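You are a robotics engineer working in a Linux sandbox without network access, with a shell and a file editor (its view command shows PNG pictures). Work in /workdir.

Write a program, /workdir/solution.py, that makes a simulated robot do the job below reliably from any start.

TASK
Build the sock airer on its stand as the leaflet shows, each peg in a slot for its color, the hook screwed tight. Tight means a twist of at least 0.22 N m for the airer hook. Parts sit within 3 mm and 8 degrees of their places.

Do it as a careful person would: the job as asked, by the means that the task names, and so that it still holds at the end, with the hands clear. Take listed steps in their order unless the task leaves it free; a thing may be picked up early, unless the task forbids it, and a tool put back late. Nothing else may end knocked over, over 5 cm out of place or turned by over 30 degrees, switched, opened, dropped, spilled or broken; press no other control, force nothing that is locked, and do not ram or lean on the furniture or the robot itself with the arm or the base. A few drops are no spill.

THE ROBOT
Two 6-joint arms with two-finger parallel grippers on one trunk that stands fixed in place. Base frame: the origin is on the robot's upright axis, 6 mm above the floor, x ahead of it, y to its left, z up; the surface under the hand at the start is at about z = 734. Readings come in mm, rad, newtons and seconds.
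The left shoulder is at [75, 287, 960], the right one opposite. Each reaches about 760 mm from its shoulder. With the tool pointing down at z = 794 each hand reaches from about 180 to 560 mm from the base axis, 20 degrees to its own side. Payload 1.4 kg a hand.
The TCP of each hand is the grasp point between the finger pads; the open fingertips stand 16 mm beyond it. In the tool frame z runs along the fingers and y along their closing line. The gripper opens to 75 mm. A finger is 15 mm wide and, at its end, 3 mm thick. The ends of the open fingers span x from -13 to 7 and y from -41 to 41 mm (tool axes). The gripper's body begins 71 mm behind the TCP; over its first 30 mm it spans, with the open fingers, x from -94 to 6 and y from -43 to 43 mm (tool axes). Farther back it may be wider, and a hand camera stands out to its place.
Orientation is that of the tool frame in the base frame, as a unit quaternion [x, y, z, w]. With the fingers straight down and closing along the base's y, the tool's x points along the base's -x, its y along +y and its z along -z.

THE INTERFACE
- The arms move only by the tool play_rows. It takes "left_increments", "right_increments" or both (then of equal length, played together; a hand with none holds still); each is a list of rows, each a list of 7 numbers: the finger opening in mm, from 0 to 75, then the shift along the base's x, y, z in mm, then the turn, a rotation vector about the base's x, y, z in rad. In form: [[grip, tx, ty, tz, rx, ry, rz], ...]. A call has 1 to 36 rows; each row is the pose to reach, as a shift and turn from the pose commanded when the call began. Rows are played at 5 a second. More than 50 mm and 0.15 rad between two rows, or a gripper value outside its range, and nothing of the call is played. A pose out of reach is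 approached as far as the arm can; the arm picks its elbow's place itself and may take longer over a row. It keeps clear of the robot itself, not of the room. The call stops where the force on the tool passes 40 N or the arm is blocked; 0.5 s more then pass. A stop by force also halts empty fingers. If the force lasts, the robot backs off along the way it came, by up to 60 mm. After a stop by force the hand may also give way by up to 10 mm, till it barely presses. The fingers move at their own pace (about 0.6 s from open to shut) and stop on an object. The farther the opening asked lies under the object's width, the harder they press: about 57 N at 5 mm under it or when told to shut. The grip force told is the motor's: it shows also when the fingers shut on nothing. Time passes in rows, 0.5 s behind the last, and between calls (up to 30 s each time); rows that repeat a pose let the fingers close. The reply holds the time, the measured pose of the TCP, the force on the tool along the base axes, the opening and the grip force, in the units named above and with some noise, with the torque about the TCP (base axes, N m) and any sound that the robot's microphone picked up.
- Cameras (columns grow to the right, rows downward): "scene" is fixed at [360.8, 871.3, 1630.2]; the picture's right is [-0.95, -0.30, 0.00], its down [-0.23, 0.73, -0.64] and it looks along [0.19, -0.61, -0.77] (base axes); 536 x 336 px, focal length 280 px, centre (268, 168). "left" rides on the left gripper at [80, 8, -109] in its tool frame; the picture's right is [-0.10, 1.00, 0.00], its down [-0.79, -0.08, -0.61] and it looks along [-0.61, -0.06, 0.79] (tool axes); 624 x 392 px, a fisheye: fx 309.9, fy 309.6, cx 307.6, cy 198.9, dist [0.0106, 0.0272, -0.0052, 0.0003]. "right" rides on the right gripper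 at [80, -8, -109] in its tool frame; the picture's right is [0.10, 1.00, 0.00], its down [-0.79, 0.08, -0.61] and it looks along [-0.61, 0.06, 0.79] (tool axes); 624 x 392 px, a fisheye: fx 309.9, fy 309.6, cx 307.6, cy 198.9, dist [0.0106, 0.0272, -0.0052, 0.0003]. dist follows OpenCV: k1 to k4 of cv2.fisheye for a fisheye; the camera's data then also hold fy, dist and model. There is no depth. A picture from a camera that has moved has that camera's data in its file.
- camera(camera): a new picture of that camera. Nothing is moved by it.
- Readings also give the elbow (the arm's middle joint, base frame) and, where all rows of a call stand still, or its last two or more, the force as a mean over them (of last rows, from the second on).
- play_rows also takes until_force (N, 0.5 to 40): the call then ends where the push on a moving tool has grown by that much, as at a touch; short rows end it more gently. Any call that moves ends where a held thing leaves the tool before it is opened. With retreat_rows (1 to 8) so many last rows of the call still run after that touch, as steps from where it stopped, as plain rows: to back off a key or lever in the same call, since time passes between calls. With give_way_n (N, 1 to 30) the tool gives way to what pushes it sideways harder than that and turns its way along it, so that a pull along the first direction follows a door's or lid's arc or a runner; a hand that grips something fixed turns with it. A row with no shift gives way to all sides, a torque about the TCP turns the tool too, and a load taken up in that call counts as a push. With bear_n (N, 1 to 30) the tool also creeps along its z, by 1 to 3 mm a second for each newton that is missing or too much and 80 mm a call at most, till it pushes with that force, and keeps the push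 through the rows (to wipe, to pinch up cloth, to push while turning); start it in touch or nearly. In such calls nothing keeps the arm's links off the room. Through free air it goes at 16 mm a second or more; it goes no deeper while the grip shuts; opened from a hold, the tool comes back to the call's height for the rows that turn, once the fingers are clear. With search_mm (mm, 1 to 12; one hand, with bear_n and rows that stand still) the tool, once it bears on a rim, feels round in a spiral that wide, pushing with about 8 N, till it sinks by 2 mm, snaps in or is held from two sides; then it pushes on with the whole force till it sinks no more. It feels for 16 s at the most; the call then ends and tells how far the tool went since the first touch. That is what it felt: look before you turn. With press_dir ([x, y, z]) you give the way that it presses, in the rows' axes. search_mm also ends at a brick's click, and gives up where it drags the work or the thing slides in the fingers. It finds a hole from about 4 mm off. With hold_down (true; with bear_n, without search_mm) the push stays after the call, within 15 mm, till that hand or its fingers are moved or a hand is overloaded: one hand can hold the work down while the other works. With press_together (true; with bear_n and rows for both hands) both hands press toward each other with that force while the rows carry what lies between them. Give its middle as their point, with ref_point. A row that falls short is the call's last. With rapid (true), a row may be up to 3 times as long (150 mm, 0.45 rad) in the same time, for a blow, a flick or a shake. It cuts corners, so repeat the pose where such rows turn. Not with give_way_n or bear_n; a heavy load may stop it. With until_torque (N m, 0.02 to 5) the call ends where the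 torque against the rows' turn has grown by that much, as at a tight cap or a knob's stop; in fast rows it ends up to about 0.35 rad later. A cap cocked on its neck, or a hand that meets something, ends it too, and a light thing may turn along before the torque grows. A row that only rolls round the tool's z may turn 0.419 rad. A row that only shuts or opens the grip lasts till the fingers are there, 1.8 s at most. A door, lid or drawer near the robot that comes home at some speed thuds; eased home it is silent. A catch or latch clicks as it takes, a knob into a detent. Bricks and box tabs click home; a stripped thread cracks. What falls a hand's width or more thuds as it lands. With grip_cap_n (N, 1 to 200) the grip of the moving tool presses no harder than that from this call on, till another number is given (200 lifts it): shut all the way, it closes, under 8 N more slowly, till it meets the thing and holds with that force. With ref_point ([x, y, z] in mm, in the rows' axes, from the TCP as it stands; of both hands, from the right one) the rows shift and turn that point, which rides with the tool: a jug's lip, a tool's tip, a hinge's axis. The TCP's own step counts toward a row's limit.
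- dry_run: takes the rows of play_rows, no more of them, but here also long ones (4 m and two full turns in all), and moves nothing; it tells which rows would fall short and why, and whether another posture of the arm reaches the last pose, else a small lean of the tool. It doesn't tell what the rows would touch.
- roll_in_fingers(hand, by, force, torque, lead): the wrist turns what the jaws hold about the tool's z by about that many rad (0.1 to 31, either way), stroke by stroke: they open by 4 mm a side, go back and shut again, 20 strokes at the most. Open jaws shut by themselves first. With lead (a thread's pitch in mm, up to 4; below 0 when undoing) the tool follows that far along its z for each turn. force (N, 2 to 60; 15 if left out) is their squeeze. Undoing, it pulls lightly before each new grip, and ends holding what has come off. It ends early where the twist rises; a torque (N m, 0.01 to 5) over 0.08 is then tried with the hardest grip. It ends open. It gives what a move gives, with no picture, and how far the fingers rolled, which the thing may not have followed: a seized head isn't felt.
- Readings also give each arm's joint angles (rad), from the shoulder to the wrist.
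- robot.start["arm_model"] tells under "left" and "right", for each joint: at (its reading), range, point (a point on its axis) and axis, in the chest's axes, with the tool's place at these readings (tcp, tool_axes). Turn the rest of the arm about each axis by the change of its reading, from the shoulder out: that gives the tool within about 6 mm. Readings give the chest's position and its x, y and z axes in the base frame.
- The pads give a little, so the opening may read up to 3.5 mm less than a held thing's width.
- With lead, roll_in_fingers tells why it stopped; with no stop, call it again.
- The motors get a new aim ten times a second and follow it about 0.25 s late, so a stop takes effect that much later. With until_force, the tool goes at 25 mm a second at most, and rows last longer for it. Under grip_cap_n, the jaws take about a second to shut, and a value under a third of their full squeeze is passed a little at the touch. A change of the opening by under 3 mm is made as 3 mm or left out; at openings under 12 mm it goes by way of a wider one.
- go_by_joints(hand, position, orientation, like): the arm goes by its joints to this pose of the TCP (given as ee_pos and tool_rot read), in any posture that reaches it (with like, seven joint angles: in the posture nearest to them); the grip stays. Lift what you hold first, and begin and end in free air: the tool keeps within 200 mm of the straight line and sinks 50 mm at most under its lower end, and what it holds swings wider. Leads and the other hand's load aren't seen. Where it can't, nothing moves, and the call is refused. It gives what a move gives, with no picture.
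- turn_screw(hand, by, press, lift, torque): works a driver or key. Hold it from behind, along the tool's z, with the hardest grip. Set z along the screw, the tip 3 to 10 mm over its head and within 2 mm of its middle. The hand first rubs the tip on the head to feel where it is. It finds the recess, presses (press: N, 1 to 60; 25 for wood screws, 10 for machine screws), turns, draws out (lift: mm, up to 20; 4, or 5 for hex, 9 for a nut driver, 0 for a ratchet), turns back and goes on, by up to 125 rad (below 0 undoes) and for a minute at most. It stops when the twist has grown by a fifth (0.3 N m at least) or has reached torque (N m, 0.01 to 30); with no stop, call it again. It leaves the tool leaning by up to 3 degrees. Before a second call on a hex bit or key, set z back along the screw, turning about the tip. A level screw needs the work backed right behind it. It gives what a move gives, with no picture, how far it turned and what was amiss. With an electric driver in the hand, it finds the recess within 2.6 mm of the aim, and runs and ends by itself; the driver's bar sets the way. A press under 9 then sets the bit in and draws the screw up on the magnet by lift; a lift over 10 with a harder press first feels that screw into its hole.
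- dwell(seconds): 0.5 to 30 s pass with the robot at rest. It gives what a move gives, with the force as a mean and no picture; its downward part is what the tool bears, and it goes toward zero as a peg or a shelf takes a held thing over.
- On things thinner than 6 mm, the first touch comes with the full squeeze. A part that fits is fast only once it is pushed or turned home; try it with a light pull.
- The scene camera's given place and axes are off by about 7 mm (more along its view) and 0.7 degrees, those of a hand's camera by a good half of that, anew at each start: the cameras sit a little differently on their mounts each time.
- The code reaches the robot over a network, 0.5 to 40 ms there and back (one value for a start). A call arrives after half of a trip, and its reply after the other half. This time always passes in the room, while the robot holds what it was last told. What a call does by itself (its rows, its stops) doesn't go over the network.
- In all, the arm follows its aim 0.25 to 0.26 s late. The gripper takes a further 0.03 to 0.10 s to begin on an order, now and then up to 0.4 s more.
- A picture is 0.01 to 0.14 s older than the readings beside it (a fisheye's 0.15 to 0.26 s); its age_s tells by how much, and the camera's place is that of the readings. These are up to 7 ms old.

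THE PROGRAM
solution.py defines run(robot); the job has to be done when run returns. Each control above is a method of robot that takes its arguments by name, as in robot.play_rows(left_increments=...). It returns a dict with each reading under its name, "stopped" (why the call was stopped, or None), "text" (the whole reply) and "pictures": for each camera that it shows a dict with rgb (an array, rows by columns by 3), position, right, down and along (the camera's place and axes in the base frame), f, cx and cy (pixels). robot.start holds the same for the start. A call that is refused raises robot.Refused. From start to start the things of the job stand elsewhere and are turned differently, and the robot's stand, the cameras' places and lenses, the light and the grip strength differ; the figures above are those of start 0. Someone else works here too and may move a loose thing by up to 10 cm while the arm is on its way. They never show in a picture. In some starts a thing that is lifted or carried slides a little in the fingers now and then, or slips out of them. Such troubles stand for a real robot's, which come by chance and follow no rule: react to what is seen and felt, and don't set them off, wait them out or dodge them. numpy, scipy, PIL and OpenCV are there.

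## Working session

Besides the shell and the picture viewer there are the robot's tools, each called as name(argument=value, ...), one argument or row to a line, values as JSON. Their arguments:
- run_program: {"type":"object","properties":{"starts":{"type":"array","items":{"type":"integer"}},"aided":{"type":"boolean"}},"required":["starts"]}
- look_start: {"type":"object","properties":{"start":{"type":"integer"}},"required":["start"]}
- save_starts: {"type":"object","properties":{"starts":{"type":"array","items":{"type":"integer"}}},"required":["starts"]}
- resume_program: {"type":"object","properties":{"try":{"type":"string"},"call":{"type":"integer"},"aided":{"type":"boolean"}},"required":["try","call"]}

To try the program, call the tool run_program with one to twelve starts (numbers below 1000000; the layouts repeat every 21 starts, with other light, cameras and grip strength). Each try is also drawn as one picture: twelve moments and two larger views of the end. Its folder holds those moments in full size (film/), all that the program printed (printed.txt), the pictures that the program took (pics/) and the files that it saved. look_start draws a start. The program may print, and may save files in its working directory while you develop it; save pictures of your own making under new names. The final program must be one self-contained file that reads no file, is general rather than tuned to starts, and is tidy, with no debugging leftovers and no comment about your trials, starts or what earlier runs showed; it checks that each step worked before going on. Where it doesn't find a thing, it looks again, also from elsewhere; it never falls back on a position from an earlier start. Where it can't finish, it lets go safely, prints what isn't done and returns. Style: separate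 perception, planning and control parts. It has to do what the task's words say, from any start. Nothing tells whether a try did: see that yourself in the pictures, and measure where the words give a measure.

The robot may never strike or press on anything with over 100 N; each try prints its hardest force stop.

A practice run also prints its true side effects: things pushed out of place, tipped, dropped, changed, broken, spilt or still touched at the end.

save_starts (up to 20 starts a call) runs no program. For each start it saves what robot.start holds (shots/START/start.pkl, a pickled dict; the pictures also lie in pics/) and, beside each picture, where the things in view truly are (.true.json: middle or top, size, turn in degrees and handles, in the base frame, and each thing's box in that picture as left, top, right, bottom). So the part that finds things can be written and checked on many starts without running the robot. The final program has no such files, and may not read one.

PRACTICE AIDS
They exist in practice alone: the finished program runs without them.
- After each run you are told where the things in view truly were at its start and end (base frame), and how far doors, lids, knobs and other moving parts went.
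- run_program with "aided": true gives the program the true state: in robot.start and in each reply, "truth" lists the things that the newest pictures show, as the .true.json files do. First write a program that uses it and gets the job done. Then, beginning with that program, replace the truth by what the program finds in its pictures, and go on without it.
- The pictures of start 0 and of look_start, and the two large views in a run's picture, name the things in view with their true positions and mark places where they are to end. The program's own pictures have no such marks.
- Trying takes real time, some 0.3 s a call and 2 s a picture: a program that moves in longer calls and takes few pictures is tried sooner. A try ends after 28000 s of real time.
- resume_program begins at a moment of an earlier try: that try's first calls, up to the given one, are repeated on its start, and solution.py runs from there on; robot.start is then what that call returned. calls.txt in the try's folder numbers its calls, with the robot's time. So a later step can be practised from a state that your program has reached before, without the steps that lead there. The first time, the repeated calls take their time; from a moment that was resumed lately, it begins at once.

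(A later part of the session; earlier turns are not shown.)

```bash
cd /workdir && cat src/l_worker.py
```

```text
# =============================================================================
# The worker: takes, puts, slides and turns one part, looking before and after each step.
# =============================================================================

SLIP = sigmas(2, 0.3, 2, 0.7, 2.5, 0.7)
SLIPS = [pose((x, 0, z), rot(Y * pitch * DEG)) for x, z, pitch in np.c_[grid((0, -6, 6, -13, 13), (0, 6, -6), (0, -9, 9, -20, 20)),
                                                                      grid([0], [0], [*range(30, 100, 10), *range(-90, -20, 10)])].T]
KNOB_SLIPS = [pose((0.8 * way, 0, 0.6 * way)) for way in (-4, 4, -8, 8, -12, 12)]  # its outline shows only those across the line of sight
ON_STUD = sigmas(0.2, 0.2, 0.8, 0.4, 0.4, 0.5)
FRAME_PLAY = {SPINE: sigmas(0.5, 0.5, 0.7, 1.2, 0.6, 0.5), BAR: sigmas(0.3, 0.3, 0.3, 0.3, 0.6, 1.0), COVER: sigmas(0.3, 0.3, 0.3, 0.3, 0.2, 0.4)}
SQUEEZE, SLIP_PIXELS = 8.0, 1.0
SEAT_TOLERANCE = 2.5
LOOSE_LENGTH = 16.0  # of a peg, that goes into a slot before the fit gets snug
TIGHT_TWIST = 0.45


class Worker(Scout):
    def looseness(self, body):
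        """How a body may have shifted since it was last touched."""
        if isinstance(body.parent, Arm):
            return np.sqrt(np.kron(np.eye(2), body.local[:3, :3] ** 2) @ SLIP ** 2)
        return body.sigma / 4

    def expect(self, hand, body, share=None):
        """Looks whether a body still lies where it was. Where little of it shows, this share of its edges will do."""
        self.world.loosen(body, self.looseness(body))
        if not self.observe(hand, body):
            support = hand.view.support.get(body, Support())
            if not share or support.share < share and support.count > 20:
                self.world.lose(body)
                raise Trouble(f'the {body.name} is not where it was')

    def check_grip(self, hand, toward=None):
        """Looks how the part sits in the fingers now, and at the body that it is to go on."""
        world, body = self.world, hand.held
        self.observe(hand, *filter(None, [toward]))
        view, before = hand.view, world.save()
        edges = view.picture.predict_edges(world.camera(view), world.solid(body), [world.solid(body)])
        still = self.try_place(body, hand.arm, hand.first_hold, self.looseness(body), [view])
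        if not still.good:
            world.restore(before)
            places = [(0, hand.arm, slip @ hand.first_hold, self.looseness(body)) for slip in (KNOB_SLIPS if body is self.hook else SLIPS)]
            self.adopt_best(body, places, [view], least=still.share + 0.3)
        moved = np.abs(world.residuals(view, body, edges)[0]).max(initial=0)
        note('    grip', still.good, '%.1f px' % moved, difference(body.local, hand.first_hold) / np.r_[1, 1, 1, DEG, DEG, DEG], '%.2f' % still.share)
        if moved < SLIP_PIXELS:
            world.restore(before)
        elif moved > 6 * SLIP_PIXELS:
            hand.first_hold = body.local

    def shake_frame(self):
        """Allows for the play in the frame after it has been touched."""
        for body in filter(self.knows, self.strips):
            if body.root is self.stand:
                self.world.loosen(body, FRAME_PLAY[body.shape])

    def reach_round(self, hand, body, target, gap):
        """Brings the open fingers down round a body. The function `target` gives the tool's pose anew after each look."""
        hand.grip = min(FULL_GAP, gap)
        self.go(hand, hand.arm.readings_for(shifted(target(), Z * (HOVER + 8))))
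        self.expect(hand, body, 0.35 if body.parent else None)
        hand.move_to(shifted(target(), 14 * Z))
        hand.settle(shifted(target(), 14 * Z), 1.5, 3)
        hand.nudge(difference(shifted(target(), Z), hand.tool), 7)
        self.expect(hand, body, 0.3)
        if not hand.settle(target(), 1.0):
            raise Trouble(f'the fingers did not get round the {body.name}')

    def take(self, hand, leg):
        world, source = self.world, leg.source
        body = source.body

        def target():
            return world.pose_of(body) @ leg.grasp

        self.reach_round(hand, body, target, leg.width + source.play)
        hand.set_grip(leg.width - SQUEEZE)
        if abs(hand.gap - leg.width + 1) > 4:
            hand.set_grip(leg.width + source.play)
            raise Trouble(f'the {body.name} is not between the fingers')
        off = difference(inv(hand.tool) @ target(), np.eye(4)) * (1, 0, 1, 0, 1, 0)
        world.attach(body, hand.arm, nudged(np.eye(4), off) @ inv(leg.grasp), np.zeros(6))
        hand.held, hand.held_width, hand.planned, hand.first_hold = body, hand.gap, leg.grasp, body.local
        hand.rise(source.lift)
        self.check_grip(hand)

    def look_past(self, hand, goal):
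        """Looks at a goal from both sides, where the held part hides less of it."""
        tool = self.over(hand, goal, goal.lift)
        for side in (1, -1):
            q = hand.arm.readings_for(shifted(tool, side * 50 * tool[:3, 1] + 10 * Z))
            if hand.arm.slack(q) > 0.03 and self.space().clearance(hand.arm.true_tool(q), self.balls(hand)) > 12:
                self.go(hand, q)
                self.check_grip(hand, goal.parent)

    def over(self, hand, goal, height=0.0):
        """The tool's pose that holds its part so high over a goal."""
        return shifted(self.world.placed(goal.parent, goal.local), Z * height) @ hand.hold

    def lower(self, hand, goal, push, enough=0.0):
        foot = apply(hand.held.local, Z * hand.held.shape.low[2] * self.world.scale)
        return hand.lower(self.over(hand, goal), foot, goal.depth, push, enough)

    def put(self, hand, goal):
        body = hand.held
        finish = self.lay_down if not goal.parent else self.start_thread if goal.turn else self.plug_in if body in self.pegs else self.set_on_pins
        for attempt in range(4):
            if goal.parent and (attempt or body.shape in (SPINE, COVER)):
                self.look_past(hand, goal)
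            self.go(hand, hand.arm.readings_for(self.over(hand, goal, goal.lift)))
            self.check_grip(hand, goal.parent)
            hand.move_to(self.over(hand, goal, goal.depth + 10))
            if goal.parent:
                self.check_grip(hand, goal.parent)
                if all(other is body for other in hand.view.support):
                    raise Trouble(f'the place for the {body.name} is not in sight')
            if finish(hand, goal):
                return
            hand.press(0.0)
            hand.move_to(self.over(hand, goal, goal.lift), -1.0)
            self.shake_frame()
        raise Trouble(f'the {body.name} does not go into its place')

    def lay_down(self, hand, goal):
        left = self.lower(hand, goal, 3.0)
        hand.press(1.5)
        self.check_grip(hand)
        note('left %.1f' % left, 'off', difference(self.world.pose_of(hand.held), goal.place) / np.r_[1, 1, 1, DEG, DEG, DEG])
        return hand.tool[2, 3] < self.over(hand, goal, 6 if hand.held in self.strips else 12)[2, 3]

    def set_on_pins(self, hand, goal):
        left, before = self.lower(hand, goal, 6.0), np.inf
        while SEAT_TOLERANCE < left < before - 4:
            note('blocked %.1f' % left)
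            self.check_grip(hand)
            hand.rub(self.over(hand, goal), 2.0, 5.0)
            hand.press(3.0)
            left, before = self.lower(hand, goal, 8.0), left
        hand.press(1.5)
        self.check_grip(hand)
        note('left %.1f' % left, 'off', difference(self.world.pose_of(hand.held), goal.place) / np.r_[1, 1, 1, DEG, DEG, DEG])
        return hand.tool[2, 3] < self.over(hand, goal, SEAT_TOLERANCE)[2, 3]

    def plug_in(self, hand, goal):
        def enters():
            hand.move_to(self.over(hand, goal, goal.depth - LOOSE_LENGTH), 0.5, 4.0)
            note('entry %.1f' % (hand.tool - self.over(hand, goal, goal.depth))[2, 3], (hand.tool - self.over(hand, goal))[:2, 3])
            return hand.tool[2, 3] < self.over(hand, goal, goal.depth - 0.55 * LOOSE_LENGTH)[2, 3]

        self.lower(hand, goal, 2.5, goal.depth - 2)
        if not enters():
            hand.rub(self.over(hand, goal), 1.2, 3.5)
            if not enters():
                return False
        cap_to_slot = (self.world.placed(goal.parent, goal.local) - self.over(hand, goal) @ hand.held.local)[:3, 3]
        part_way = goal.local is not goal.rest
        home = shifted(self.over(hand, goal), cap_to_slot / (1 + part_way))
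        try:
            hand.push_home(home, goal.depth - LOOSE_LENGTH, part_way)
            note('left %.1f at %.1f N' % ((hand.tool - home)[2, 3], hand.push))
        except Trouble:
            if not hand.held:
                raise
        hand.press(1.0)
        return (hand.tool - home)[2, 3] < goal.depth - LOOSE_LENGTH

    def start_thread(self, hand, goal):
        self.lower(hand, goal, 3.0)
        hand.rub(self.over(hand, goal), 1.5, 2.0)
        note('rubbed', (hand.tool - self.over(hand, goal))[:3, 3])
        self.turn_knob(hand, goal.turn, 3.0)
        hand.press(1.5)
        note('turned', (self.world.pose_of(hand.held) - goal.place)[:3, 3])
        return hand.is_caught()

    def let_go(self, hand, goal):
        world, body = self.world, hand.held
        local, hand.held = world.local_to(goal.parent, world.pose_of(body)), None
        if goal.turn:
            world.attach(body, goal.parent, flat_pose(goal.local[:3, 3], yaw_of(local)), ON_STUD)
        elif goal.parent:
            world.attach(body, goal.parent, goal.rest, SEATED if goal.depth else ON_TABLE)
        else:
            world.attach(body, None, settled(body.shape, world.scale, local), ON_TABLE if body in self.strips else ROLLED_ABOUT)
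        hand.set_grip(hand.held_width + goal.play)
        hand.rise(HOVER + 8)
        self.confirm(hand, body)

    def confirm(self, hand, body):
        """Looks whether a part that was let go lies where it should; a peg may stand proud of its slot."""
        def shows_in(views):
            return self.adopt_best(body, [(0, *place)], views) if slot is None else self.find_in_slot(body, place[0], slot, views)

        world, point, place = self.world, self.world.pose_of(body)[:3, 3], (body.parent, body.local, body.sigma)
        slot = self.slot_of(body) if body in self.pegs and body.parent else None
        if body.root is self.stand:
            self.shake_frame()
        self.observe(hand, *filter(None, [body.parent]), without=body)
        world.lose(body)
        if not (shows_in([hand.view]) or shows_in(self.look_around(point, 2))):
            raise Trouble(f'the {body.name} did not stay where it was put')
        note('seat', difference(body.local, place[1]) / np.r_[1, 1, 1, DEG, DEG, DEG])

    def touch(self, body, arm, tool, push):
        """Sets shut fingers down on or beside a body, and returns the hand."""
        hand, local = self.hands[arm], inv(self.world.pose_of(body)) @ tool
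        hand.grip = 0.0
        self.go(hand, arm.readings_for(shifted(tool, Z * HOVER)))
        self.expect(hand, body, 0.45)
        hand.lower(pose((self.world.pose_of(body) @ local)[:3, 3], tool[:3, :3]), Z * TIP_REACH, 0, push)
        return hand

    def shove(self, body, push):
        """Pushes a part over the table with the fingertips, and looks where it has got to."""
        world = self.world
        self.mishaps.append(push.touch[1])
        on_table = push.in_loop or body is not self.hook
        hand = self.touch(body, *push.touch, 2.5 * on_table)
        end = shifted(hand.tool, (push.contact + push.way - apply(hand.tool, Z * TIP_REACH)) * (1, 1, 0))
        hand.move_to(end, 2.0 * on_table, 7.0)
        hand.move_to(shifted(end, Z * HOVER - 8 * unit(push.way)))
        world.attach(body, None, world.local_to(None, push.place), body.sigma)
        views = self.look_around(push.place[:3, 3], 3, 260)
        world.lose(body)
        self.search([body], views)
        note('shoved', self.knows(body) and difference(world.pose_of(body), push.place) / np.r_[1, 1, 1, DEG, DEG, DEG])

    def press_home(self, peg):
        way = -Z * self.pride(peg)
        plan = plan_touch(list(self.hands), self.space([peg]), [apply(self.world.pose_of(peg), Z * CAP[2] * self.world.scale)], way)
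        if not plan:
            raise Stuck('no hand can press the peg home')
        hand = self.touch(peg, *plan, 4.0)
        hand.push_home(shifted(hand.tool, -Z * self.pride(peg)), PEG_REACH)
        hand.press(0.0)
        hand.rise(HOVER + 8)
        self.confirm(hand, peg)

    def guide(self, leg):
        """Shifts a part within its play, between fingers that just fit round it."""
        hand, body, goal = self.hands[leg.arm], leg.source.body, leg.goal

        def target():
            return self.world.placed(goal.parent, goal.local) @ leg.grasp

        self.reach_round(hand, body, target, leg.width + goal.play)
        hand.set_grip(leg.width + 0.5)
        hand.settle(target(), 0.4)
        note('guided', difference(hand.tool, target())[:3], hand.gap - leg.width, hand.exerted([0, 1, 2]))
        hand.press(0.0)
        hand.set_grip(leg.width + goal.play)
        hand.rise(HOVER + 8)
        self.shake_frame()
        self.observe(hand, body)

    # ----- the hook on its stud

    def arc(self, tool, angle, step):
        """Poses of a tool that goes clockwise round the stud."""
        axis = pose(apply(self.world.pose_of(self.spine), Z * STUD_TOP))
        return [axis @ flat_pose((0, 0, 0), -a) @ inv(axis) @ tool for a in np.linspace(0, angle, 2 + int(abs(angle) / step))[1:]]

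    def turn_knob(self, hand, angle, push):
        """Turns the held knob clockwise until it resists; returns the angle that is left."""
        start = hand.tool
        hand.glide(self.arc(start, angle, 0.04), push, until_torque=0.2)
        return wrap(angle + yaw_of(hand.tool @ inv(start)) - 2) + 2

    def withstands(self, hand, twist):
        """Twists the held knob so hard, again and again; tells whether it stops giving way."""
        hand.glide([hand.tool], 1.0, -twist)
        for _ in range(4):
            start = hand.tool
            hand.glide([start], 1.0, -twist)
            note('   gave %.2f' % (yaw_of(hand.tool @ inv(start)) / DEG), hand.twist)
            if abs(yaw_of(hand.tool @ inv(start))) < 0.4 * DEG and -hand.twist > 0.8 * twist:
                return True
        return False

    def sight_hook(self, hand):
        """Looks how far down the hook is and which way its loop faces."""
        world, hook = self.world, self.hook
        self.observe(hand, without=hook)
        turned = [hook.local @ flat_pose((0, 0, 0), yaw * DEG) for yaw in range(-30, 31, 2)]
        contrast = Sight.of(world, hand.view, world.bodies).wire_contrast([world.placed(self.spine, t) for t in turned], world.scale)
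        best = turned[np.argmax(contrast - 0.02 * np.linspace(-1, 1, len(turned)) ** 2)]
        note('   loop', np.argmax(contrast) * 2 - 30, '%.2f' % contrast.max(), 'z %.1f' % hook.local[2, 3])
        return self.adopt_best(hook, [(0, self.spine, flat_pose(Z * best[2, 3], yaw_of(best)), ON_STUD)], [hand.view])

    def stroke(self, hand, grasp, width, low, high):
        """Takes the knob at a yaw up to `high`, with the loop between the pads, and turns it to `low`. Tells whether it is tight."""
        world, hook = self.world, self.hook

        def target(yaw, height):
            return flat_pose(world.pose_of(hook)[:3, 3] + Z * height, yaw) @ grasp

        yaws = np.arange(high, low + 0.35, -0.02)
        yaw = yaws[np.argmax(np.abs(wrap(yaws - yaw_of(world.pose_of(hook)), math.pi)) < 42 * DEG)]
        hand.grip = width + HOOK_PLAY
        now = (low + high) / 2 + wrap(yaw_of(hand.tool @ inv(grasp)) - (low + high) / 2)
        if norm(difference(hand.tool, target(now, 0))) < 12:
            hand.glide(self.arc(target(now, 4), now - yaw, 0.1))
        else:
            self.go(hand, hand.arm.readings_for(target(yaw, HOVER)))
            self.sight_hook(hand)
            hand.move_to(target(yaw, 4))
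        self.sight_hook(hand)
        hand.settle(target(yaw, 1.5), 1.3, 4)
        hand.set_grip(width - SQUEEZE)
        if hand.gap < width - 5:
            hand.set_grip(width + HOOK_PLAY)
            raise Trouble('the knob is not between the fingers')
        left, tight = yaw - low, False
        for _ in range(8):
            left = self.turn_knob(hand, left, 2.0)
            tight = (hand.reply['stopped'] or -hand.twist > 0.3) and self.withstands(hand, TIGHT_TWIST)
            if tight or left < 0.25:
                break
        hand.press(0.5)
        hook.local = hook.local @ flat_pose((0, 0, 0), yaw_of(hand.tool @ inv(grasp)) - yaw)
        hand.set_grip(width + HOOK_PLAY)
        return tight
```

```bash
cd /workdir && for r in 14 35 34 22; do echo == $r; grep -a "askew\|guided" runs/047_start$r/log.txt | cut -c1-140; done
```

```text
== 14
askew -1.28
guided [ 0.2  0.3 -0.1] 1.0220456275839318 [ 0.4  0.  -0.6]
askew -1.36
guided [-0.2  0.4 -0.6] 1.0198954762021941 [ 0.3 -0.8 -0.1]
askew -1.40
guided [-0.   0.9  0.2] 1.019467396326874 [ 0.9 -0.9 -0.7]
askew -1.40
guided [-0.2  0.4 -1.6] 1.0189159755131492 [ 0.  -1.   0.5]
PRINT 1579 A cross bar is left a little askew: it takes too many moves
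askew 0.42
askew 2.48
guided [ 0.2 -0.4  1.4] 1.0190908530374614 [ 0.3  0.6 -0.1]
askew 1.59
guided [-0.6  0.   1. ] 1.0195802981956845 [-0.1  0.4  0.9]
askew 1.26
guided [-1.  -0.8 -1.9] 1.0192009526958472 [-0.1  0.7  1.7]
askew 0.51
askew -2.14
guided [-0.   0.4 -0.4] 0.31900263462773637 [0.3 0.2 2.1]
askew -1.32
guided [-0.2  0.6 -1.7] 0.3208930029608119 [ 0.1 -0.1  1.3]
askew -1.34
guided [-0.5  1.1 -0.7] 0.6215318427049716 [ 0.3 -0.7  0.2]
askew -1.36
guided [-1.   1.1 -0.8] 0.6194712956102322 [ 0.3 -1.   1. ]
PRINT 1702 A cross bar is left a little askew: it takes too many moves
askew 0.51
askew 1.14
guided [ 0.3 -0.3 -1. ] 1.0216853513582862 [ 0.2 -0.1 -0.3]
askew 0.65
guided [-0.2 -0.  -0.6] 1.0246398743813536 [-0.3 -0.1  1.3]
askew 0.42
== 35
askew 2.30
guided [-0.6 -0.2 -1.9] 0.6425472997168029 [ 0.5  0.8 -0. ]
askew 1.40
guided [ 0.4 -0.7 -0.3] 0.6426666914335684 [-0.2  0.7  0.3]
askew 0.93
guided [-0.3  0.3  0. ] 0.6436280741485803 [-0.1  0.2 -0.9]
askew 0.41
askew -1.25
guided [-0.3  0.6  0.3] 0.6444977548489348 [-0.2 -0.6  1.5]
askew -1.96
guided [-0.5  1.  -0.8] 0.846486744006139 [ 0.5 -1.8 -0.1]
askew -1.93
guided [-0.7  1.6  0.5] 0.8454791355076914 [ 0.5 -1.9  0.6]
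askew -1.84
guided [-1.2  1.4 -3.3] 0.8446917065856567 [ 0.1 -1.6  0.7]
PRINT 1549 A cross bar is left a little askew: it takes too many moves
askew 1.23
guided [-0.6  0.2  0.5] 0.3441450809133215 [ 0.6  1.1 -0.7]
askew 0.48
askew -0.56
askew -2.40
guided [0.1 1.4 1.7] 0.9451857193807669 [ 0.  -1.2 -0.7]
askew -1.80
guided [-1.   1.4 -2.8] 0.9463291141201537 [ 0.2 -1.   1.4]
askew -1.77
guided [-0.3  1.3  1.1] 0.9446960776967899 [ 0.3 -1.3 -0.4]
askew -1.87
guided [-0.6  1.6 -0. ] 0.9451853033768742 [ 0.3 -1.9 -0. ]
PRINT 1651 A cross bar is left a little askew: it takes too many moves
askew 0.91
guided [ 0.4  0.2 -0.6] 0.34628067277328967 [ 0.2  0.5 -0.7]
askew 0.23
== 34
askew 1.05
guided [ 0.4 -0.4 -0.6] 0.6104681484508276 [-0.5  0.6  2.3]
askew 0.98
guided [-0.1 -0.2 -1.3] 0.6087808930016507 [0.3 0.4 0.3]
askew 0.90
guided [-0.1 -0.3  0.8] 0.6093767964034633 [0.1 0.5 0.1]
askew 0.65
guided [-0.5  0.3 -0.9] 0.6091687105279462 [-0.2  0.8  1.1]
PRINT 1352 A cross bar is left a little askew: it takes too many moves
askew -1.87
guided [ 0.1  0.1 -0.3] 0.6098990251418819 [-0.1 -0.6 -0.3]
askew -2.09
guided [ 0.2  0.6 -1.5] 0.6098880312464487 [ 0.2 -1.2  0.9]
askew -1.46
guided [ 0.   0.6 -1.4] 0.6098756232492342 [ 0.3 -1.1 -0. ]
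askew -0.85
guided [-0.5  0.7  2.3] 0.6095194050617856 [ 0.6 -0.2 -1.1]
PRINT 1433 A cross bar is left a little askew: it takes too many moves
askew -0.66
guided [-0.4 -0.  -0.7] 0.6097964683280992 [-0.   0.2  0.1]
askew -0.07
askew -0.51
askew -0.37
askew -0.07
== 22
askew -0.83
guided [ 0.1 -0.1 -1.2] 0.5311406108374293 [-0.5  0.5  2.8]
askew -0.84
guided [ 0.2  0.5 -1. ] 0.5310622019178766 [-0.4 -0.5  0.3]
askew -0.89
guided [-0.1  1.4 -0.5] 0.531051404181909 [ 0.1 -0.6  2. ]
askew -0.98
guided [-1.   0.6 -1.1] 0.531831179854187 [ 0.1 -0.8  1.2]
PRINT 1184 A cross bar is left a little askew: it takes too many moves
askew -2.31
guided [-0.3  1.5 -0.4] 0.5322028279677014 [ 0.4 -1.3  1.2]
askew -1.20
guided [ 0.4 -0.1 -0.7] 0.5315793097985839 [-0.2 -0.1  1.2]
askew -0.59
askew 0.13
askew -1.09
guided [ 0.1 -0.2  0.5] 0.5322632565991299 [-0.1 -0.2 -0. ]
askew -0.98
guided [-0.3  0.4  0.1] 0.5329599731427379 [-0.1 -0.   0.9]
askew -0.92
guided [-0.9  0.8 -1.9] 0.7323784900089656 [-0.2 -1.   1.8]
askew -0.90
guided [ 0.1  0.4 -0.7] 0.5327407102034947 [-0.2  0.   1. ]
PRINT 1285 A cross bar is left a little askew: it takes too many moves
askew -0.42
askew 0.11
```

```bash
cd /workdir && cat t86.py; python3 t86.py 047_start14 047_start35 047_start34 047_start22 2>&1 | tail -40; cat src/j_control.py
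```

```text
"""bar yaw against the spine through a run: truth (1 deg steps) and estimate"""
from dbg import *
for run in sys.argv[1:]:
    lines=open(f'runs/{run}/log.txt').read().split('\n')
    marks={l.split('Done: ')[1][:14]:int(l.split()[1]) for l in lines if 'PRINT' in l and 'Done' in l}
    fs=sorted(glob.glob(f'runs/{run}/dbg/*.pkl'));ns=np.array([int(f[-8:-4]) for f in fs])
    print(run)
    a=marks['the cross bars'];b=marks['the hook screw']
    for n in [a,marks['the cover stri'],b,*np.linspace(b,ns[-1],8)[1:]]:
        k=np.searchsorted(ns,n,'right')-1
        W,arm,post,pic=load(fs[k]);T=pic['truth']
        sp=[b for b in W.bodies if b.name=='spine'][0];S=W.pose_of(sp)
        bars=sorted([b for b in W.bodies if b.name=='cross bar'],key=lambda b:b.local[0,3])
        ts=[t for t in T if 'spine' in t['name']];o=[]
        for bar in bars:
            tb=[t for t in T if t['name']=='cross bar' and norm(np.array(t['centre'][:2])-W.pose_of(bar)[:2,3])<20]
            o.append('%5.1f/%3s'%(wrap(yaw_of(bar.local)-math.pi/2,math.pi)/DEG,'%d'%((tb[0]['yaw']-ts[0]['yaw'])%180-90) if tb and ts else '-'))
        print('  ',ns[k],*o,'spine %.1f'%(wrap(yaw_of(sp.local),math.pi)/DEG))
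   806  -1.5/ -1  -1.5/ -1  -1.6/ -1 spine 0.5
   967   0.4/  0  -1.1/ -1  -2.3/ -3 spine -0.1
   1122   0.2/  0  -1.3/ -1  -0.6/  0 spine 0.1
   1270   1.9/  2  -1.3/ -1   2.3/  2 spine -0.1
   1427   0.5/  1  -1.7/ -1   2.2/  3 spine 0.6
   1579   0.4/  1  -1.4/ -1   2.4/  3 spine 0.7
   1733  -0.1/  1  -1.9/ -1   0.6/  1 spine 0.6
047_start35
   1672  -0.1/  1  -1.9/ -1   0.6/  1 spine 0.8
   307  -0.1/  0  -0.9/  0  -1.2/ -1 spine 0.1
   596  -1.0/ -1  -1.6/ -2  -1.9/ -2 spine -0.2
   748  -1.2/ -1  -1.8/ -2  -1.9/ -2 spine -0.2
   902  -1.4/ -1  -2.1/ -2  -2.2/ -2 spine 0.0
   1044  -0.3/  0  -1.9/ -2  -2.0/ -2 spine -0.1
   1205   1.9/  3  -1.9/ -1   0.4/  1 spine 0.5
   1364   1.8/  3  -2.2/ -1   0.7/  2 spine 0.6
   1514  -0.1/  1  -1.9/ -1   1.3/  2 spine 0.8
   1672  -0.1/  1  -1.9/ -1   0.6/  1 spine 0.8
047_start34
   1445  -0.5/  0  -0.1/  0  -0.5/  0 spine 0.6
   260   0.0/  0   0.5/  0  -0.1/  0 spine 0.1
   558  -0.4/ -2   0.3/  0  -0.7/ -2 spine -0.3
   680  -1.3/ -1  -0.1/  0  -1.0/ -1 spine 0.4
   811  -1.5/ -2  -0.2/  0  -1.5/ -1 spine -0.0
   937  -1.4/ -1   0.1/  0  -1.5/ -1 spine -0.5
   1062  -2.8/ -3  -0.3/  0   1.9/  2 spine 0.0
   1172  -2.2/ -3  -0.3/  0   0.4/  1 spine 0.3
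   1318  -2.0/ -2   0.4/  0   1.0/  1 spine -0.4
   1445  -0.5/  0  -0.1/  0  -0.5/  0 spine 0.6
047_start22
   1285   0.1/  1  -0.9/ -1  -0.4/  0 spine 0.7
   353   0.6/  0  -0.3/  0  -1.0/ -1 spine 0.3
   529   0.5/  0  -0.3/ -1  -1.2/ -2 spine 0.0
   626   0.6/  1  -1.2/ -1  -2.4/ -2 spine 0.2
   729   0.6/  1  -1.2/ -1  -2.6/ -3 spine 0.2
   849   0.9/  1  -1.0/ -1  -2.8/ -3 spine 0.2
   959   1.1/  1  -1.1/ -1  -2.1/ -3 spine 0.1
   1059   0.2/  1  -0.9/ -1  -2.4/ -2 spine 0.6
   1172   0.1/  1  -1.0/ -1  -2.3/ -2 spine 0.8
   1285   0.1/  1  -0.9/ -1  -0.4/  0 spine 0.7
# =============================================================================
# Control: one hand's moves, on soft joints with friction.
# =============================================================================

MOST_ROWS = 36
VERTICAL_STIFFNESS = 0.33  # N per mm
HOME_PUSH, HARDEST_PUSH = 12.0, 20.0
MOST_LEAN, ROCKING = 4 * DEG, 3.5 * DEG


class Trouble(Exception):
    """A step that didn't work out and can be tried again."""


class Stuck(Exception):
    """A step that can't be done."""


class OutOfTime(Exception):
    """The job has met with too much trouble to go on."""


class Hand:
    def __init__(self, robot, world, side):
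        self.robot, self.world, self.side, self.arm = robot, world, side, world.arms[side]
        self.reply, self.grip = robot.start, FULL_GAP
        self.view = self.held = self.held_width = self.planned = self.first_hold = self.taken_from = None
        self.aim, self.aim_is_sure = self.arm.joints_from(robot.start), True
        world.postures[self.arm] = Posture(self.aim, np.zeros(6), robot.start[side + '_finger_gap'])
        data = robot.start['pictures'][side]
        axes = Rotation.from_matrix(np.array([data['right'], data['down'], data['along']]).T).as_matrix()
        self.arm.camera_mount = inv(self.arm.fk(self.aim)) @ pose(data['position'], axes)
        self.lens = Lens(data)

    @property
    def q(self):
        return self.world.postures[self.arm].q

    @property
    def gap(self):
        return self.world.postures[self.arm].gap

    @property
    def tool(self):
        return self.world.tool(self.arm)

    @property
    def hold(self):
        """The tool's pose in the held part's frame. A peg may lean about its tip, so that the tool keeps the attitude planned for it."""
        tool, tip = inv(self.held.local), -Z * PEG_REACH * self.world.scale
        lean = rotvec(self.planned[:3, :3] @ tool[:3, :3].T) * (self.held.shape in PEGS.values())
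        return pose(tip, rot(unit(lean) * min(norm(lean), MOST_LEAN))) @ pose(-tip) @ tool

    @property
    def grasp(self):
        return self.hold, 0.0, self.held_width

    def look(self):
        data = self.robot.camera(camera=self.side)['pictures'][self.side]
        return View(self.arm, self.world.postures[self.arm], Picture(data, self.arm.mount(), self.gap))

    def read(self, reply, commanded=()):
        """Takes in the reply to a move through these postures."""
        before, q = self.world.postures[self.arm], self.arm.joints_from(reply)
        last_way = before.last_way
        for step in (np.diff(commanded, axis=0) if np.abs(q - before.q).max() > 0.05 and len(commanded) > 1 else [q - before.q]):
            last_way = np.clip(last_way + step / 0.0015, -1, 1)
        self.reply, self.world.postures[self.arm] = reply, Posture(q, last_way, reply[self.side + '_finger_gap'])
        if reply['stopped'] or 'out of reach' in reply['text']:
            self.aim, self.aim_is_sure = q - self.arm.lead_for(q, reply[self.side + '_ft_force']), False
        if self.held and self.gap < self.held_width - 4.5:
            body, self.held = self.held, None
            self.world.lose(body)
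            raise Trouble(f'the {body.name} slipped out of the fingers')

    def play(self, aims, **options):
        """Plays rows that command these postures. Only a stop that was asked for may cut them short."""
        for first in range(0, len(aims), MOST_ROWS):
            part, here = aims[first:first + MOST_ROWS], self.arm.fk(self.aim)
            rows = [[float(self.grip), *difference(t, here).tolist()] for t in self.arm.fk(part)]
            reply = self.robot.play_rows(**{self.side + '_increments': rows}, **options)
            self.aim = part[-1]
            self.read(reply, part)
            if reply['stopped'] and 'until_torque' in options:
                return
            if reply['stopped']:
                raise Trouble(reply['stopped'])

    def realign(self):
        """After a stop or a shortfall the robot's command is known only roughly; this sets it anew, in free air."""
        if not self.aim_is_sure or norm(self.exerted([0, 1, 2])) > 8:
            q, t = self.q, self.arm.fk(self.q)
            with contextlib.suppress(self.robot.Refused):
                reply = self.robot.go_by_joints(hand=self.side, position=t[:3, 3].tolist(), like=list(self.reply[self.side + '_joint angles']),
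                                                orientation=Rotation.from_matrix(t[:3, :3]).as_quat().tolist())
                note('realigned', (self.arm.joints_from(reply) - q) / DEG)
                self.aim, self.aim_is_sure = q, True
                self.read(reply)

    def travel(self, waypoints):
        self.realign()
        path = joint_line(self.arm, [self.aim, *waypoints[1:]])
        self.play(np.r_[path[:-1], np.linspace(path[-2] if len(path) > 1 else self.aim, path[-1], 6)[[3, 5]]])
        self.realign()
        if norm((self.arm.fk(self.q) - self.arm.fk(path[-1]))[:3, 3]) > 30:
            raise Trouble(f'the {self.side} arm fell short')

    def set_grip(self, gap, **options):
        self.grip = float(np.clip(gap, 0, FULL_GAP))
        self.play(np.array([self.aim] * 3), **options)

    def exerted(self, components):
        """The force or twist that best explains by how much the command leads, friction included."""
        leads = self.arm.jacobian(self.q)[components] / STIFFNESS / FRICTION_LEAD
        return np.linalg.lstsq(leads.T, (self.aim - self.q) / FRICTION_LEAD, rcond=None)[0]

    @property
    def push(self):
        return -self.exerted([0, 1, 2])[2]

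    @property
    def twist(self):
        return self.exerted([0, 1, 2, 5])[3]

    def line_to(self, tool, step):
        d = difference(tool, self.tool)
        rows = max(1, math.ceil(max(norm(d[:3]) / step, norm(d[3:]) / 0.08)))
        return [nudged(self.tool, d * (k + 1) / rows) for k in range(rows)]

    def glide(self, tools, push=0.0, twist=0.0, pulls=0.0, **options):
        """Moves through these true poses, pushing down so hard and allowing for the joints' friction."""
        q = self.arm.readings_for(np.array([self.tool, *tools]))
        q += self.q - q[0]
        leads = [self.arm.lead_for(one, force, twist) for one, force in zip(q[1:], np.broadcast_to(pulls - push * Z, (len(tools), 3)))]
        self.play_smoothly(q[1:] + leads + FRICTION_LEAD * np.tanh(np.diff(q, axis=0) / 0.004), **options)

    def play_smoothly(self, aims, **options):
        aims = np.clip(self.arm.bent(aims), self.arm.low, self.arm.high)
        self.play(joint_line(self.arm, [self.aim, *aims], 14, 0.12), **options)

    def move_to(self, tool, push=0.0, step=10.0):
        self.glide(self.line_to(tool, step), push)

    def press(self, push):
        """Pushes straight down where the tool is, and no longer to any side."""
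        self.glide([self.tool], push)

    def nudge(self, d, step=10.0):
        """Shifts and turns the command, which goes on leading as it does."""
        q = self.arm.readings_for(np.array([self.tool, *self.line_to(nudged(self.tool, d), step)]))
        self.play_smoothly(self.aim + q[1:] - q[0])

    def settle(self, tool, tolerance=0.5, tries=7):
        """Works the tool up to a pose against the joints' friction. Tells whether it got there."""
        for attempt in range(tries + 1):
            d = difference(tool, self.tool)
            if max(norm(d[:2]), abs(d[2]) / 2.5, 100 * norm(d[3:])) < tolerance * (1 + attempt / 10):
                return True
            if attempt == tries or (attempt and norm(self.exerted([0, 1, 2])) > 6):
                break
            self.nudge(d * (1 if norm(d[:3]) > 5 else 0.6))
        return norm(d[:3]) < 2.5

    def lower(self, tool, tip, guided, push, enough=0.0):
        """Goes down toward a pose until it stops, and returns the height left.

        Until pins or a slot take over at the height `guided`, it steers the point `tip` of the tool frame.
        """
        patience = 0.6
        for _ in range(45):
            d = difference(tool @ pose(tip), self.tool @ pose(tip))
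            height = -d[2]
            if height < enough and guided:
                break
            if self.push > 3.0 or height < 0:
                before = self.tool[2, 3]
                self.nudge(np.r_[0, 0, min(0, (self.push - push) / VERTICAL_STIFFNESS), 0, 0, 0])
                if before - self.tool[2, 3] < 2 or height < 1.5:
                    break
            elif height > guided - 3:
                waiting = 0 < height - guided < 4 and guided and norm(d[:2]) + 50 * abs(d[5]) > patience
                patience += 0.07 * waiting
                down = 0.3 if waiting else np.clip((height - guided) / 2, 2.5, 8)
                self.nudge(difference(nudged(self.tool @ pose(tip), np.r_[0.6 * d[:2], -down, 0.5 * d[3:]]) @ pose(-tip), self.tool))
            else:
                self.nudge(np.r_[0, 0, -min(height + 4, 14), 0, 0, 0], 5)
        return self.tool[2, 3] - tool[2, 3]

    def rub(self, tool, push, widest):
        """Circles about a pose under a light push until the tool sinks or has strayed that far."""
        self.press(push)
        height, turn = self.tool[2, 3] - tool[2, 3], np.arange(1, 9) / 8
        for lap in range(1, 9):
            circle = (lap + turn) * np.exp(2j * math.pi * turn)
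            self.glide(shifted(tool, np.c_[circle.real, circle.imag, np.full(8, height)]), push)
            if self.tool[2, 3] - tool[2, 3] < height - 2.5 or norm((self.tool - tool)[:2, 3]) > widest:
                break

    def rock(self, push):
        """Sways the tool round and round under a push, which frees a peg that has jammed askew."""
        ways, pivot = np.r_[ring(1, 0, 6), ring(1, 0, 6), ring(0.5, 0, 4), np.zeros((2, 3))], self.tool[:3, 3] - 25 * Z
        self.glide([pose(pivot, rot(ROCKING * np.cross(Z, way))) @ shifted(self.tool, -pivot) for way in ways], push, pulls=2.5 * ways)

    def push_home(self, tool, loose, no_farther=False):
        """Pushes down to a pose against a snug fit, and on until it sinks no more. Above the height `loose` nothing should resist."""
        def height():
            return self.tool[2, 3] - tool[2, 3]

        before, push, lowest = np.inf, HOME_PUSH, 3 if no_farther else -20
        for _ in range(20):
            if height() < max(lowest, -8) or self.push > 10 or self.push > 7 and (height() > loose or before - height() < 5):
                break
            before = height()
            self.move_to(shifted(tool, Z * (before - 9)), max(self.push, 1.0), 3.5)
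        before = np.inf
        for _ in range(10):
            if not lowest < height() < loose:
                break
            self.rock(push)
            note('rocked %.0f N' % push, 'to %.1f' % height())
            if before - height() < 0.8:
                if height() < 0 or push >= HARDEST_PUSH:
                    break
                push += 4
            before = height()

    def is_caught(self):
        """Tells whether the tool stays put when it pulls lightly to either side."""
        start, q = self.tool, self.q
        for pull in (2, 3, 4, -2, -3, -4):
            self.play_smoothly(np.array([q + self.arm.lead_for(q, pull * start[:3, 1] - 1.5 * Z)]))
            if abs((self.tool - start)[:3, 3] @ start[:3, 1]) > 5:
                return False
        self.play_smoothly(np.array([q + self.arm.lead_for(q, -1.5 * Z)]))
        return True

    def rise(self, height):
        self.move_to(shifted(self.tool, Z * height), -1.0 if self.held else 0.0)
```

```bash
cd /workdir && grep -a "PRINT\|^route" runs/047_start37/log.txt | cut -c1-200
```

```text
PRINT 62 Done: looking round
route hook inf []
route hook inf []
route hook 12.1 [('right', '38', 'w28', array([ 1.3,  9.8, 20.2]), array([407.5,  17.5, 745.4]), np.float64(0.8022939562797546)), ('left', '44', 'w28', array([-8.9,  5.2, 18.3]), array([585.8,  53.7, 
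PRINT 113 Trying again: the hook is not where it was
route hook 14.7 [('right', '54', 'w28', array([ -0.1, -12.8,  17. ]), array([ 483. , -489.7,  749.1]), np.float64(1.1603984334683282)), ('right', '48', 'w28', array([-11.3,   0. ,  17.8]), array([585.
route hook 5.3 [('right', '48', 'w28', array([-11.3,   0. ,  17.8]), array([585.7,  53.7, 859.4]), 2.1)]
route cross bar 1.7 [('left', '40', 'w27', array([50.2,  0. , 17.7]), array([594.4, 149. , 830.7]), 0.0)]
route cross bar 1.4 [('left', '32', 'w27', array([34.6,  0. , 18.3]), array([594.4, 149. , 830.7]), 0.0)]
route cross bar 1.4 [('left', '32', 'w27', array([34.6,  0. , 18.3]), array([594.4, 149. , 830.7]), 0.0)]
route cover strip inf []
route cover strip 4.2 [('right', '48', 'w27', array([-84.9,   0. ,  16.8]), array([585.6,  53.7, 842.1]), 0.0)]
route cover strip inf []
route cover strip 6.5 [('right', '48', 'w27', array([-84.9,   0. ,  16.8]), array([585.6,  53.7, 842.1]), 0.0)]
route cover strip inf []
route cover strip 5.4 [('right', '48', 'w27', array([-85. ,   0. ,  16.8]), array([585.6,  53.7, 842.2]), 0.0)]
route cover strip inf []
route cover strip 4.1 [('right', '48', 'w27', array([-85. ,   0. ,  16.8]), array([585.6,  53.7, 842.2]), 0.0)]
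route cover strip 2.8 [('right', '48', 'w27', array([-85. ,   0. ,  16.8]), array([585.6,  53.7, 842.2]), 0.0)]
route hook 5.4 [('right', '48', 'w28', array([-11.3,   0. ,  17.8]), array([585.7,  53.7, 859.5]), 2.1)]
route cross bar 1.7 [('left', '48', 'w27', array([39.1,  0. , 16.8]), array([594.4, 149.2, 830.8]), 0.0)]
route cross bar 1.4 [('left', '32', 'w27', array([34.6,  0. , 18.3]), array([594.4, 149.2, 830.8]), 0.0)]
route cross bar 1.4 [('left', '32', 'w27', array([34.6,  0. , 18.3]), array([594.4, 149.2, 830.8]), 0.0)]
route cover strip 2.8 [('right', '48', 'w27', array([-85. ,   0. ,  16.8]), array([585.6,  53.7, 842.2]), 0.0)]
PRINT 241 Done: clearing the site
route spine 7.7 [('left', '16', 'w27', array([ 3.4,  0. , 18.6]), array([421.2, 197.2, 745.4]), np.float32(0.52821547)), ('right', '48', 'w27', array([-80.4,   0. ,  16.8]), array([585.6,  53.7, 817.3
route spine 2.0 [('right', '48', 'w27', array([-80.3,   0. ,  16.8]), array([585.6,  53.7, 817.3]), 0.0)]
PRINT 317 Done: the spine on the stand
route cross bar 1.0 [('left', '32', 'w27', array([34.6,  0. , 18.3]), array([585.6,  53. , 831.5]), 0.0)]
route cross bar 1.1 [('left', '40', 'w27', array([50.2,  0. , 17.7]), array([576.6, -41.7, 831.2]), 0.0)]
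route cross bar 1.3 [('left', '48', 'w27', array([39.1,  0. , 16.8]), array([593.9, 149.7, 831.2]), 0.0)]
PRINT 402 Done: the cross bars
route cover strip 2.4 [('right', '48', 'w27', array([-70.6,   0. ,  16.8]), array([585.1,  54.5, 842.7]), 0.0)]
PRINT 436 Done: the cover strip
route hook 5.4 [('right', '48', 'w28', array([-11.3,   0. ,  17.8]), array([586.6,  53.9, 860.2]), 2.1)]
PRINT 438 Trying again: the hook is not where it was
route hook inf []
route hook 13.8 [('right', '130', 'w28', array([ -0.7, -10.8,  -1.3]), array([ 370.8, -517.1,  761.5]), np.float32(0.94096154)), ('right', '53', 'w28', array([ -4.1, -12. ,  17.1]), array([585.6,  53.
route hook 10.8 [('right', '66', 'w28', array([ -4. , -15.6,  14.8]), array([ 389.8, -499. ,  749.1]), np.float64(0.5400599545480754)), ('right', '48', 'w28', array([-11.3,   0. ,  17.8]), array([585.
route hook 5.8 [('right', '48', 'w28', array([-11.3,   0. ,  17.8]), array([585.6,  53.8, 859.6]), 2.1)]
PRINT 809 Done: the hook screwed tight
route peg inf []
PRINT 809 Leaving a slot for later: no hand gets the peg to its place
route peg 3.1 [('left', '40', 'w15', array([-10.5,   0. ,  19.2]), array([652.4, 145.6, 842.9]), 0.0)]
route peg 1.9 [('right', '48', 'w15', array([12.9,  0. , 18.3]), array([632.8, -47.7, 843. ]), 0.0)]
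route peg 1.9 [('right', '48', 'w15', array([12.9,  0. , 18.3]), array([528.8,  59. , 842.8]), 0.0)]
route peg 6.3 [('right', '60', 'w21', array([  0. , -16.9,  16.4]), array([538.5, 153.1, 875. ]), 3.1333333333333333)]
PRINT 922 Trying again: the peg slipped out of the fingers
route peg 6.4 [('right', '12', 'w15', array([ 2.8,  0. , 19.9]), array([ 402.1, -281. ,  808.6]), 0.0), ('left', '64', 'w15', array([18.4,  0. , 15.7]), array([537.9, 152.8, 842.4]), 0.0)]
route peg 2.1 [('left', '64', 'w15', array([-18.4,   0. ,  15.7]), array([537.9, 152.8, 842.4]), 0.0)]
route peg 1.3 [('right', '32', 'w15', array([ 8.2,  0. , 19.8]), array([519.8, -35. , 843. ]), 0.0)]
PRINT 1050 Done: the yellow pegs
route peg 5.4 [('left', '56', 'w15', array([-15.5,   0. ,  17.1]), array([695.8,  42.9, 875. ]), 3.1333333333333333)]
route peg 5.0 [('right', '56', 'w15', array([15.5,  0. , 17.1]), array([685.4, -53.3, 877. ]), 3.1333333333333333)]
route peg 10.7 [('right', '64', 'w15', array([18.4,  0. , 15.7]), array([ 502.1, -238.4,  808.6]), 0.0), ('right', '56', 'w15', array([15.5,  0. , 17.1]), array([686.8, -54.7, 877.1]), 3.1333333333333
route peg 5.0 [('right', '56', 'w15', array([15.5,  0. , 17.1]), array([686.9, -53.3, 875.1]), 3.1333333333333333)]
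route peg 8.9 [('right', '12', 'w15', array([ 2.8,  0. , 19.9]), array([ 406.8, -229.6,  808.6]), 0.0), ('left', '56', 'w15', array([-15.5,   0. ,  17.1]), array([705.5, 144. , 874.6]), 3.133333333333
route peg 4.6 [('left', '56', 'w15', array([-15.5,   0. ,  17.1]), array([704.7, 145.5, 873.6]), 3.1333333333333333)]
route peg 1.6 [('right', '40', 'w15', array([10.5,  0. , 19.2]), array([477.2,  66. , 842.8]), 0.0)]
PRINT 1321 Trying again: the peg slipped out of the fingers
route peg 1.6 [('right', '40', 'w15', array([10.5,  0. , 19.2]), array([476. ,  63.6, 842.2]), 0.0)]
route peg 2.8 [('right', '52', 'w21', array([  0. , -14.2,  17.8]), array([485.3, 157.6, 842.4]), 0.0)]
route peg 1.6 [('right', '16', 'w15', array([ 3.8,  0. , 20.1]), array([468.1, -27. , 843.7]), 0.0)]
PRINT 1441 Done: the blue pegs
route peg 2.1 [('right', '52', 'w15', array([14.2,  0. , 17.8]), array([572.8, -87.6, 831. ]), 0.0)]
route peg 7.7 [('right', '8', 'w15', array([ 1.8,  0. , 19.7]), array([ 411.6, -178.2,  808.6]), 0.0), ('left', '52', 'w21', array([ 0. , 14.2, 17.8]), array([597.3, 194.7, 830.9]), 0.0)]
route peg 3.0 [('left', '52', 'w21', array([  0. , -14.2,  17.8]), array([596.9, 195.1, 830.7]), 0.0)]
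PRINT 1559 Done: the red pegs
route peg inf []
PRINT 1574 Leaving a slot for later: no hand gets the peg to its place
route peg inf []
PRINT 1588 Leaving a slot for later: no hand gets the peg to its place
PRINT 1602 Not done, as 1 of the slots lack their peg: every peg seen in its slot, the cross bars set square
```

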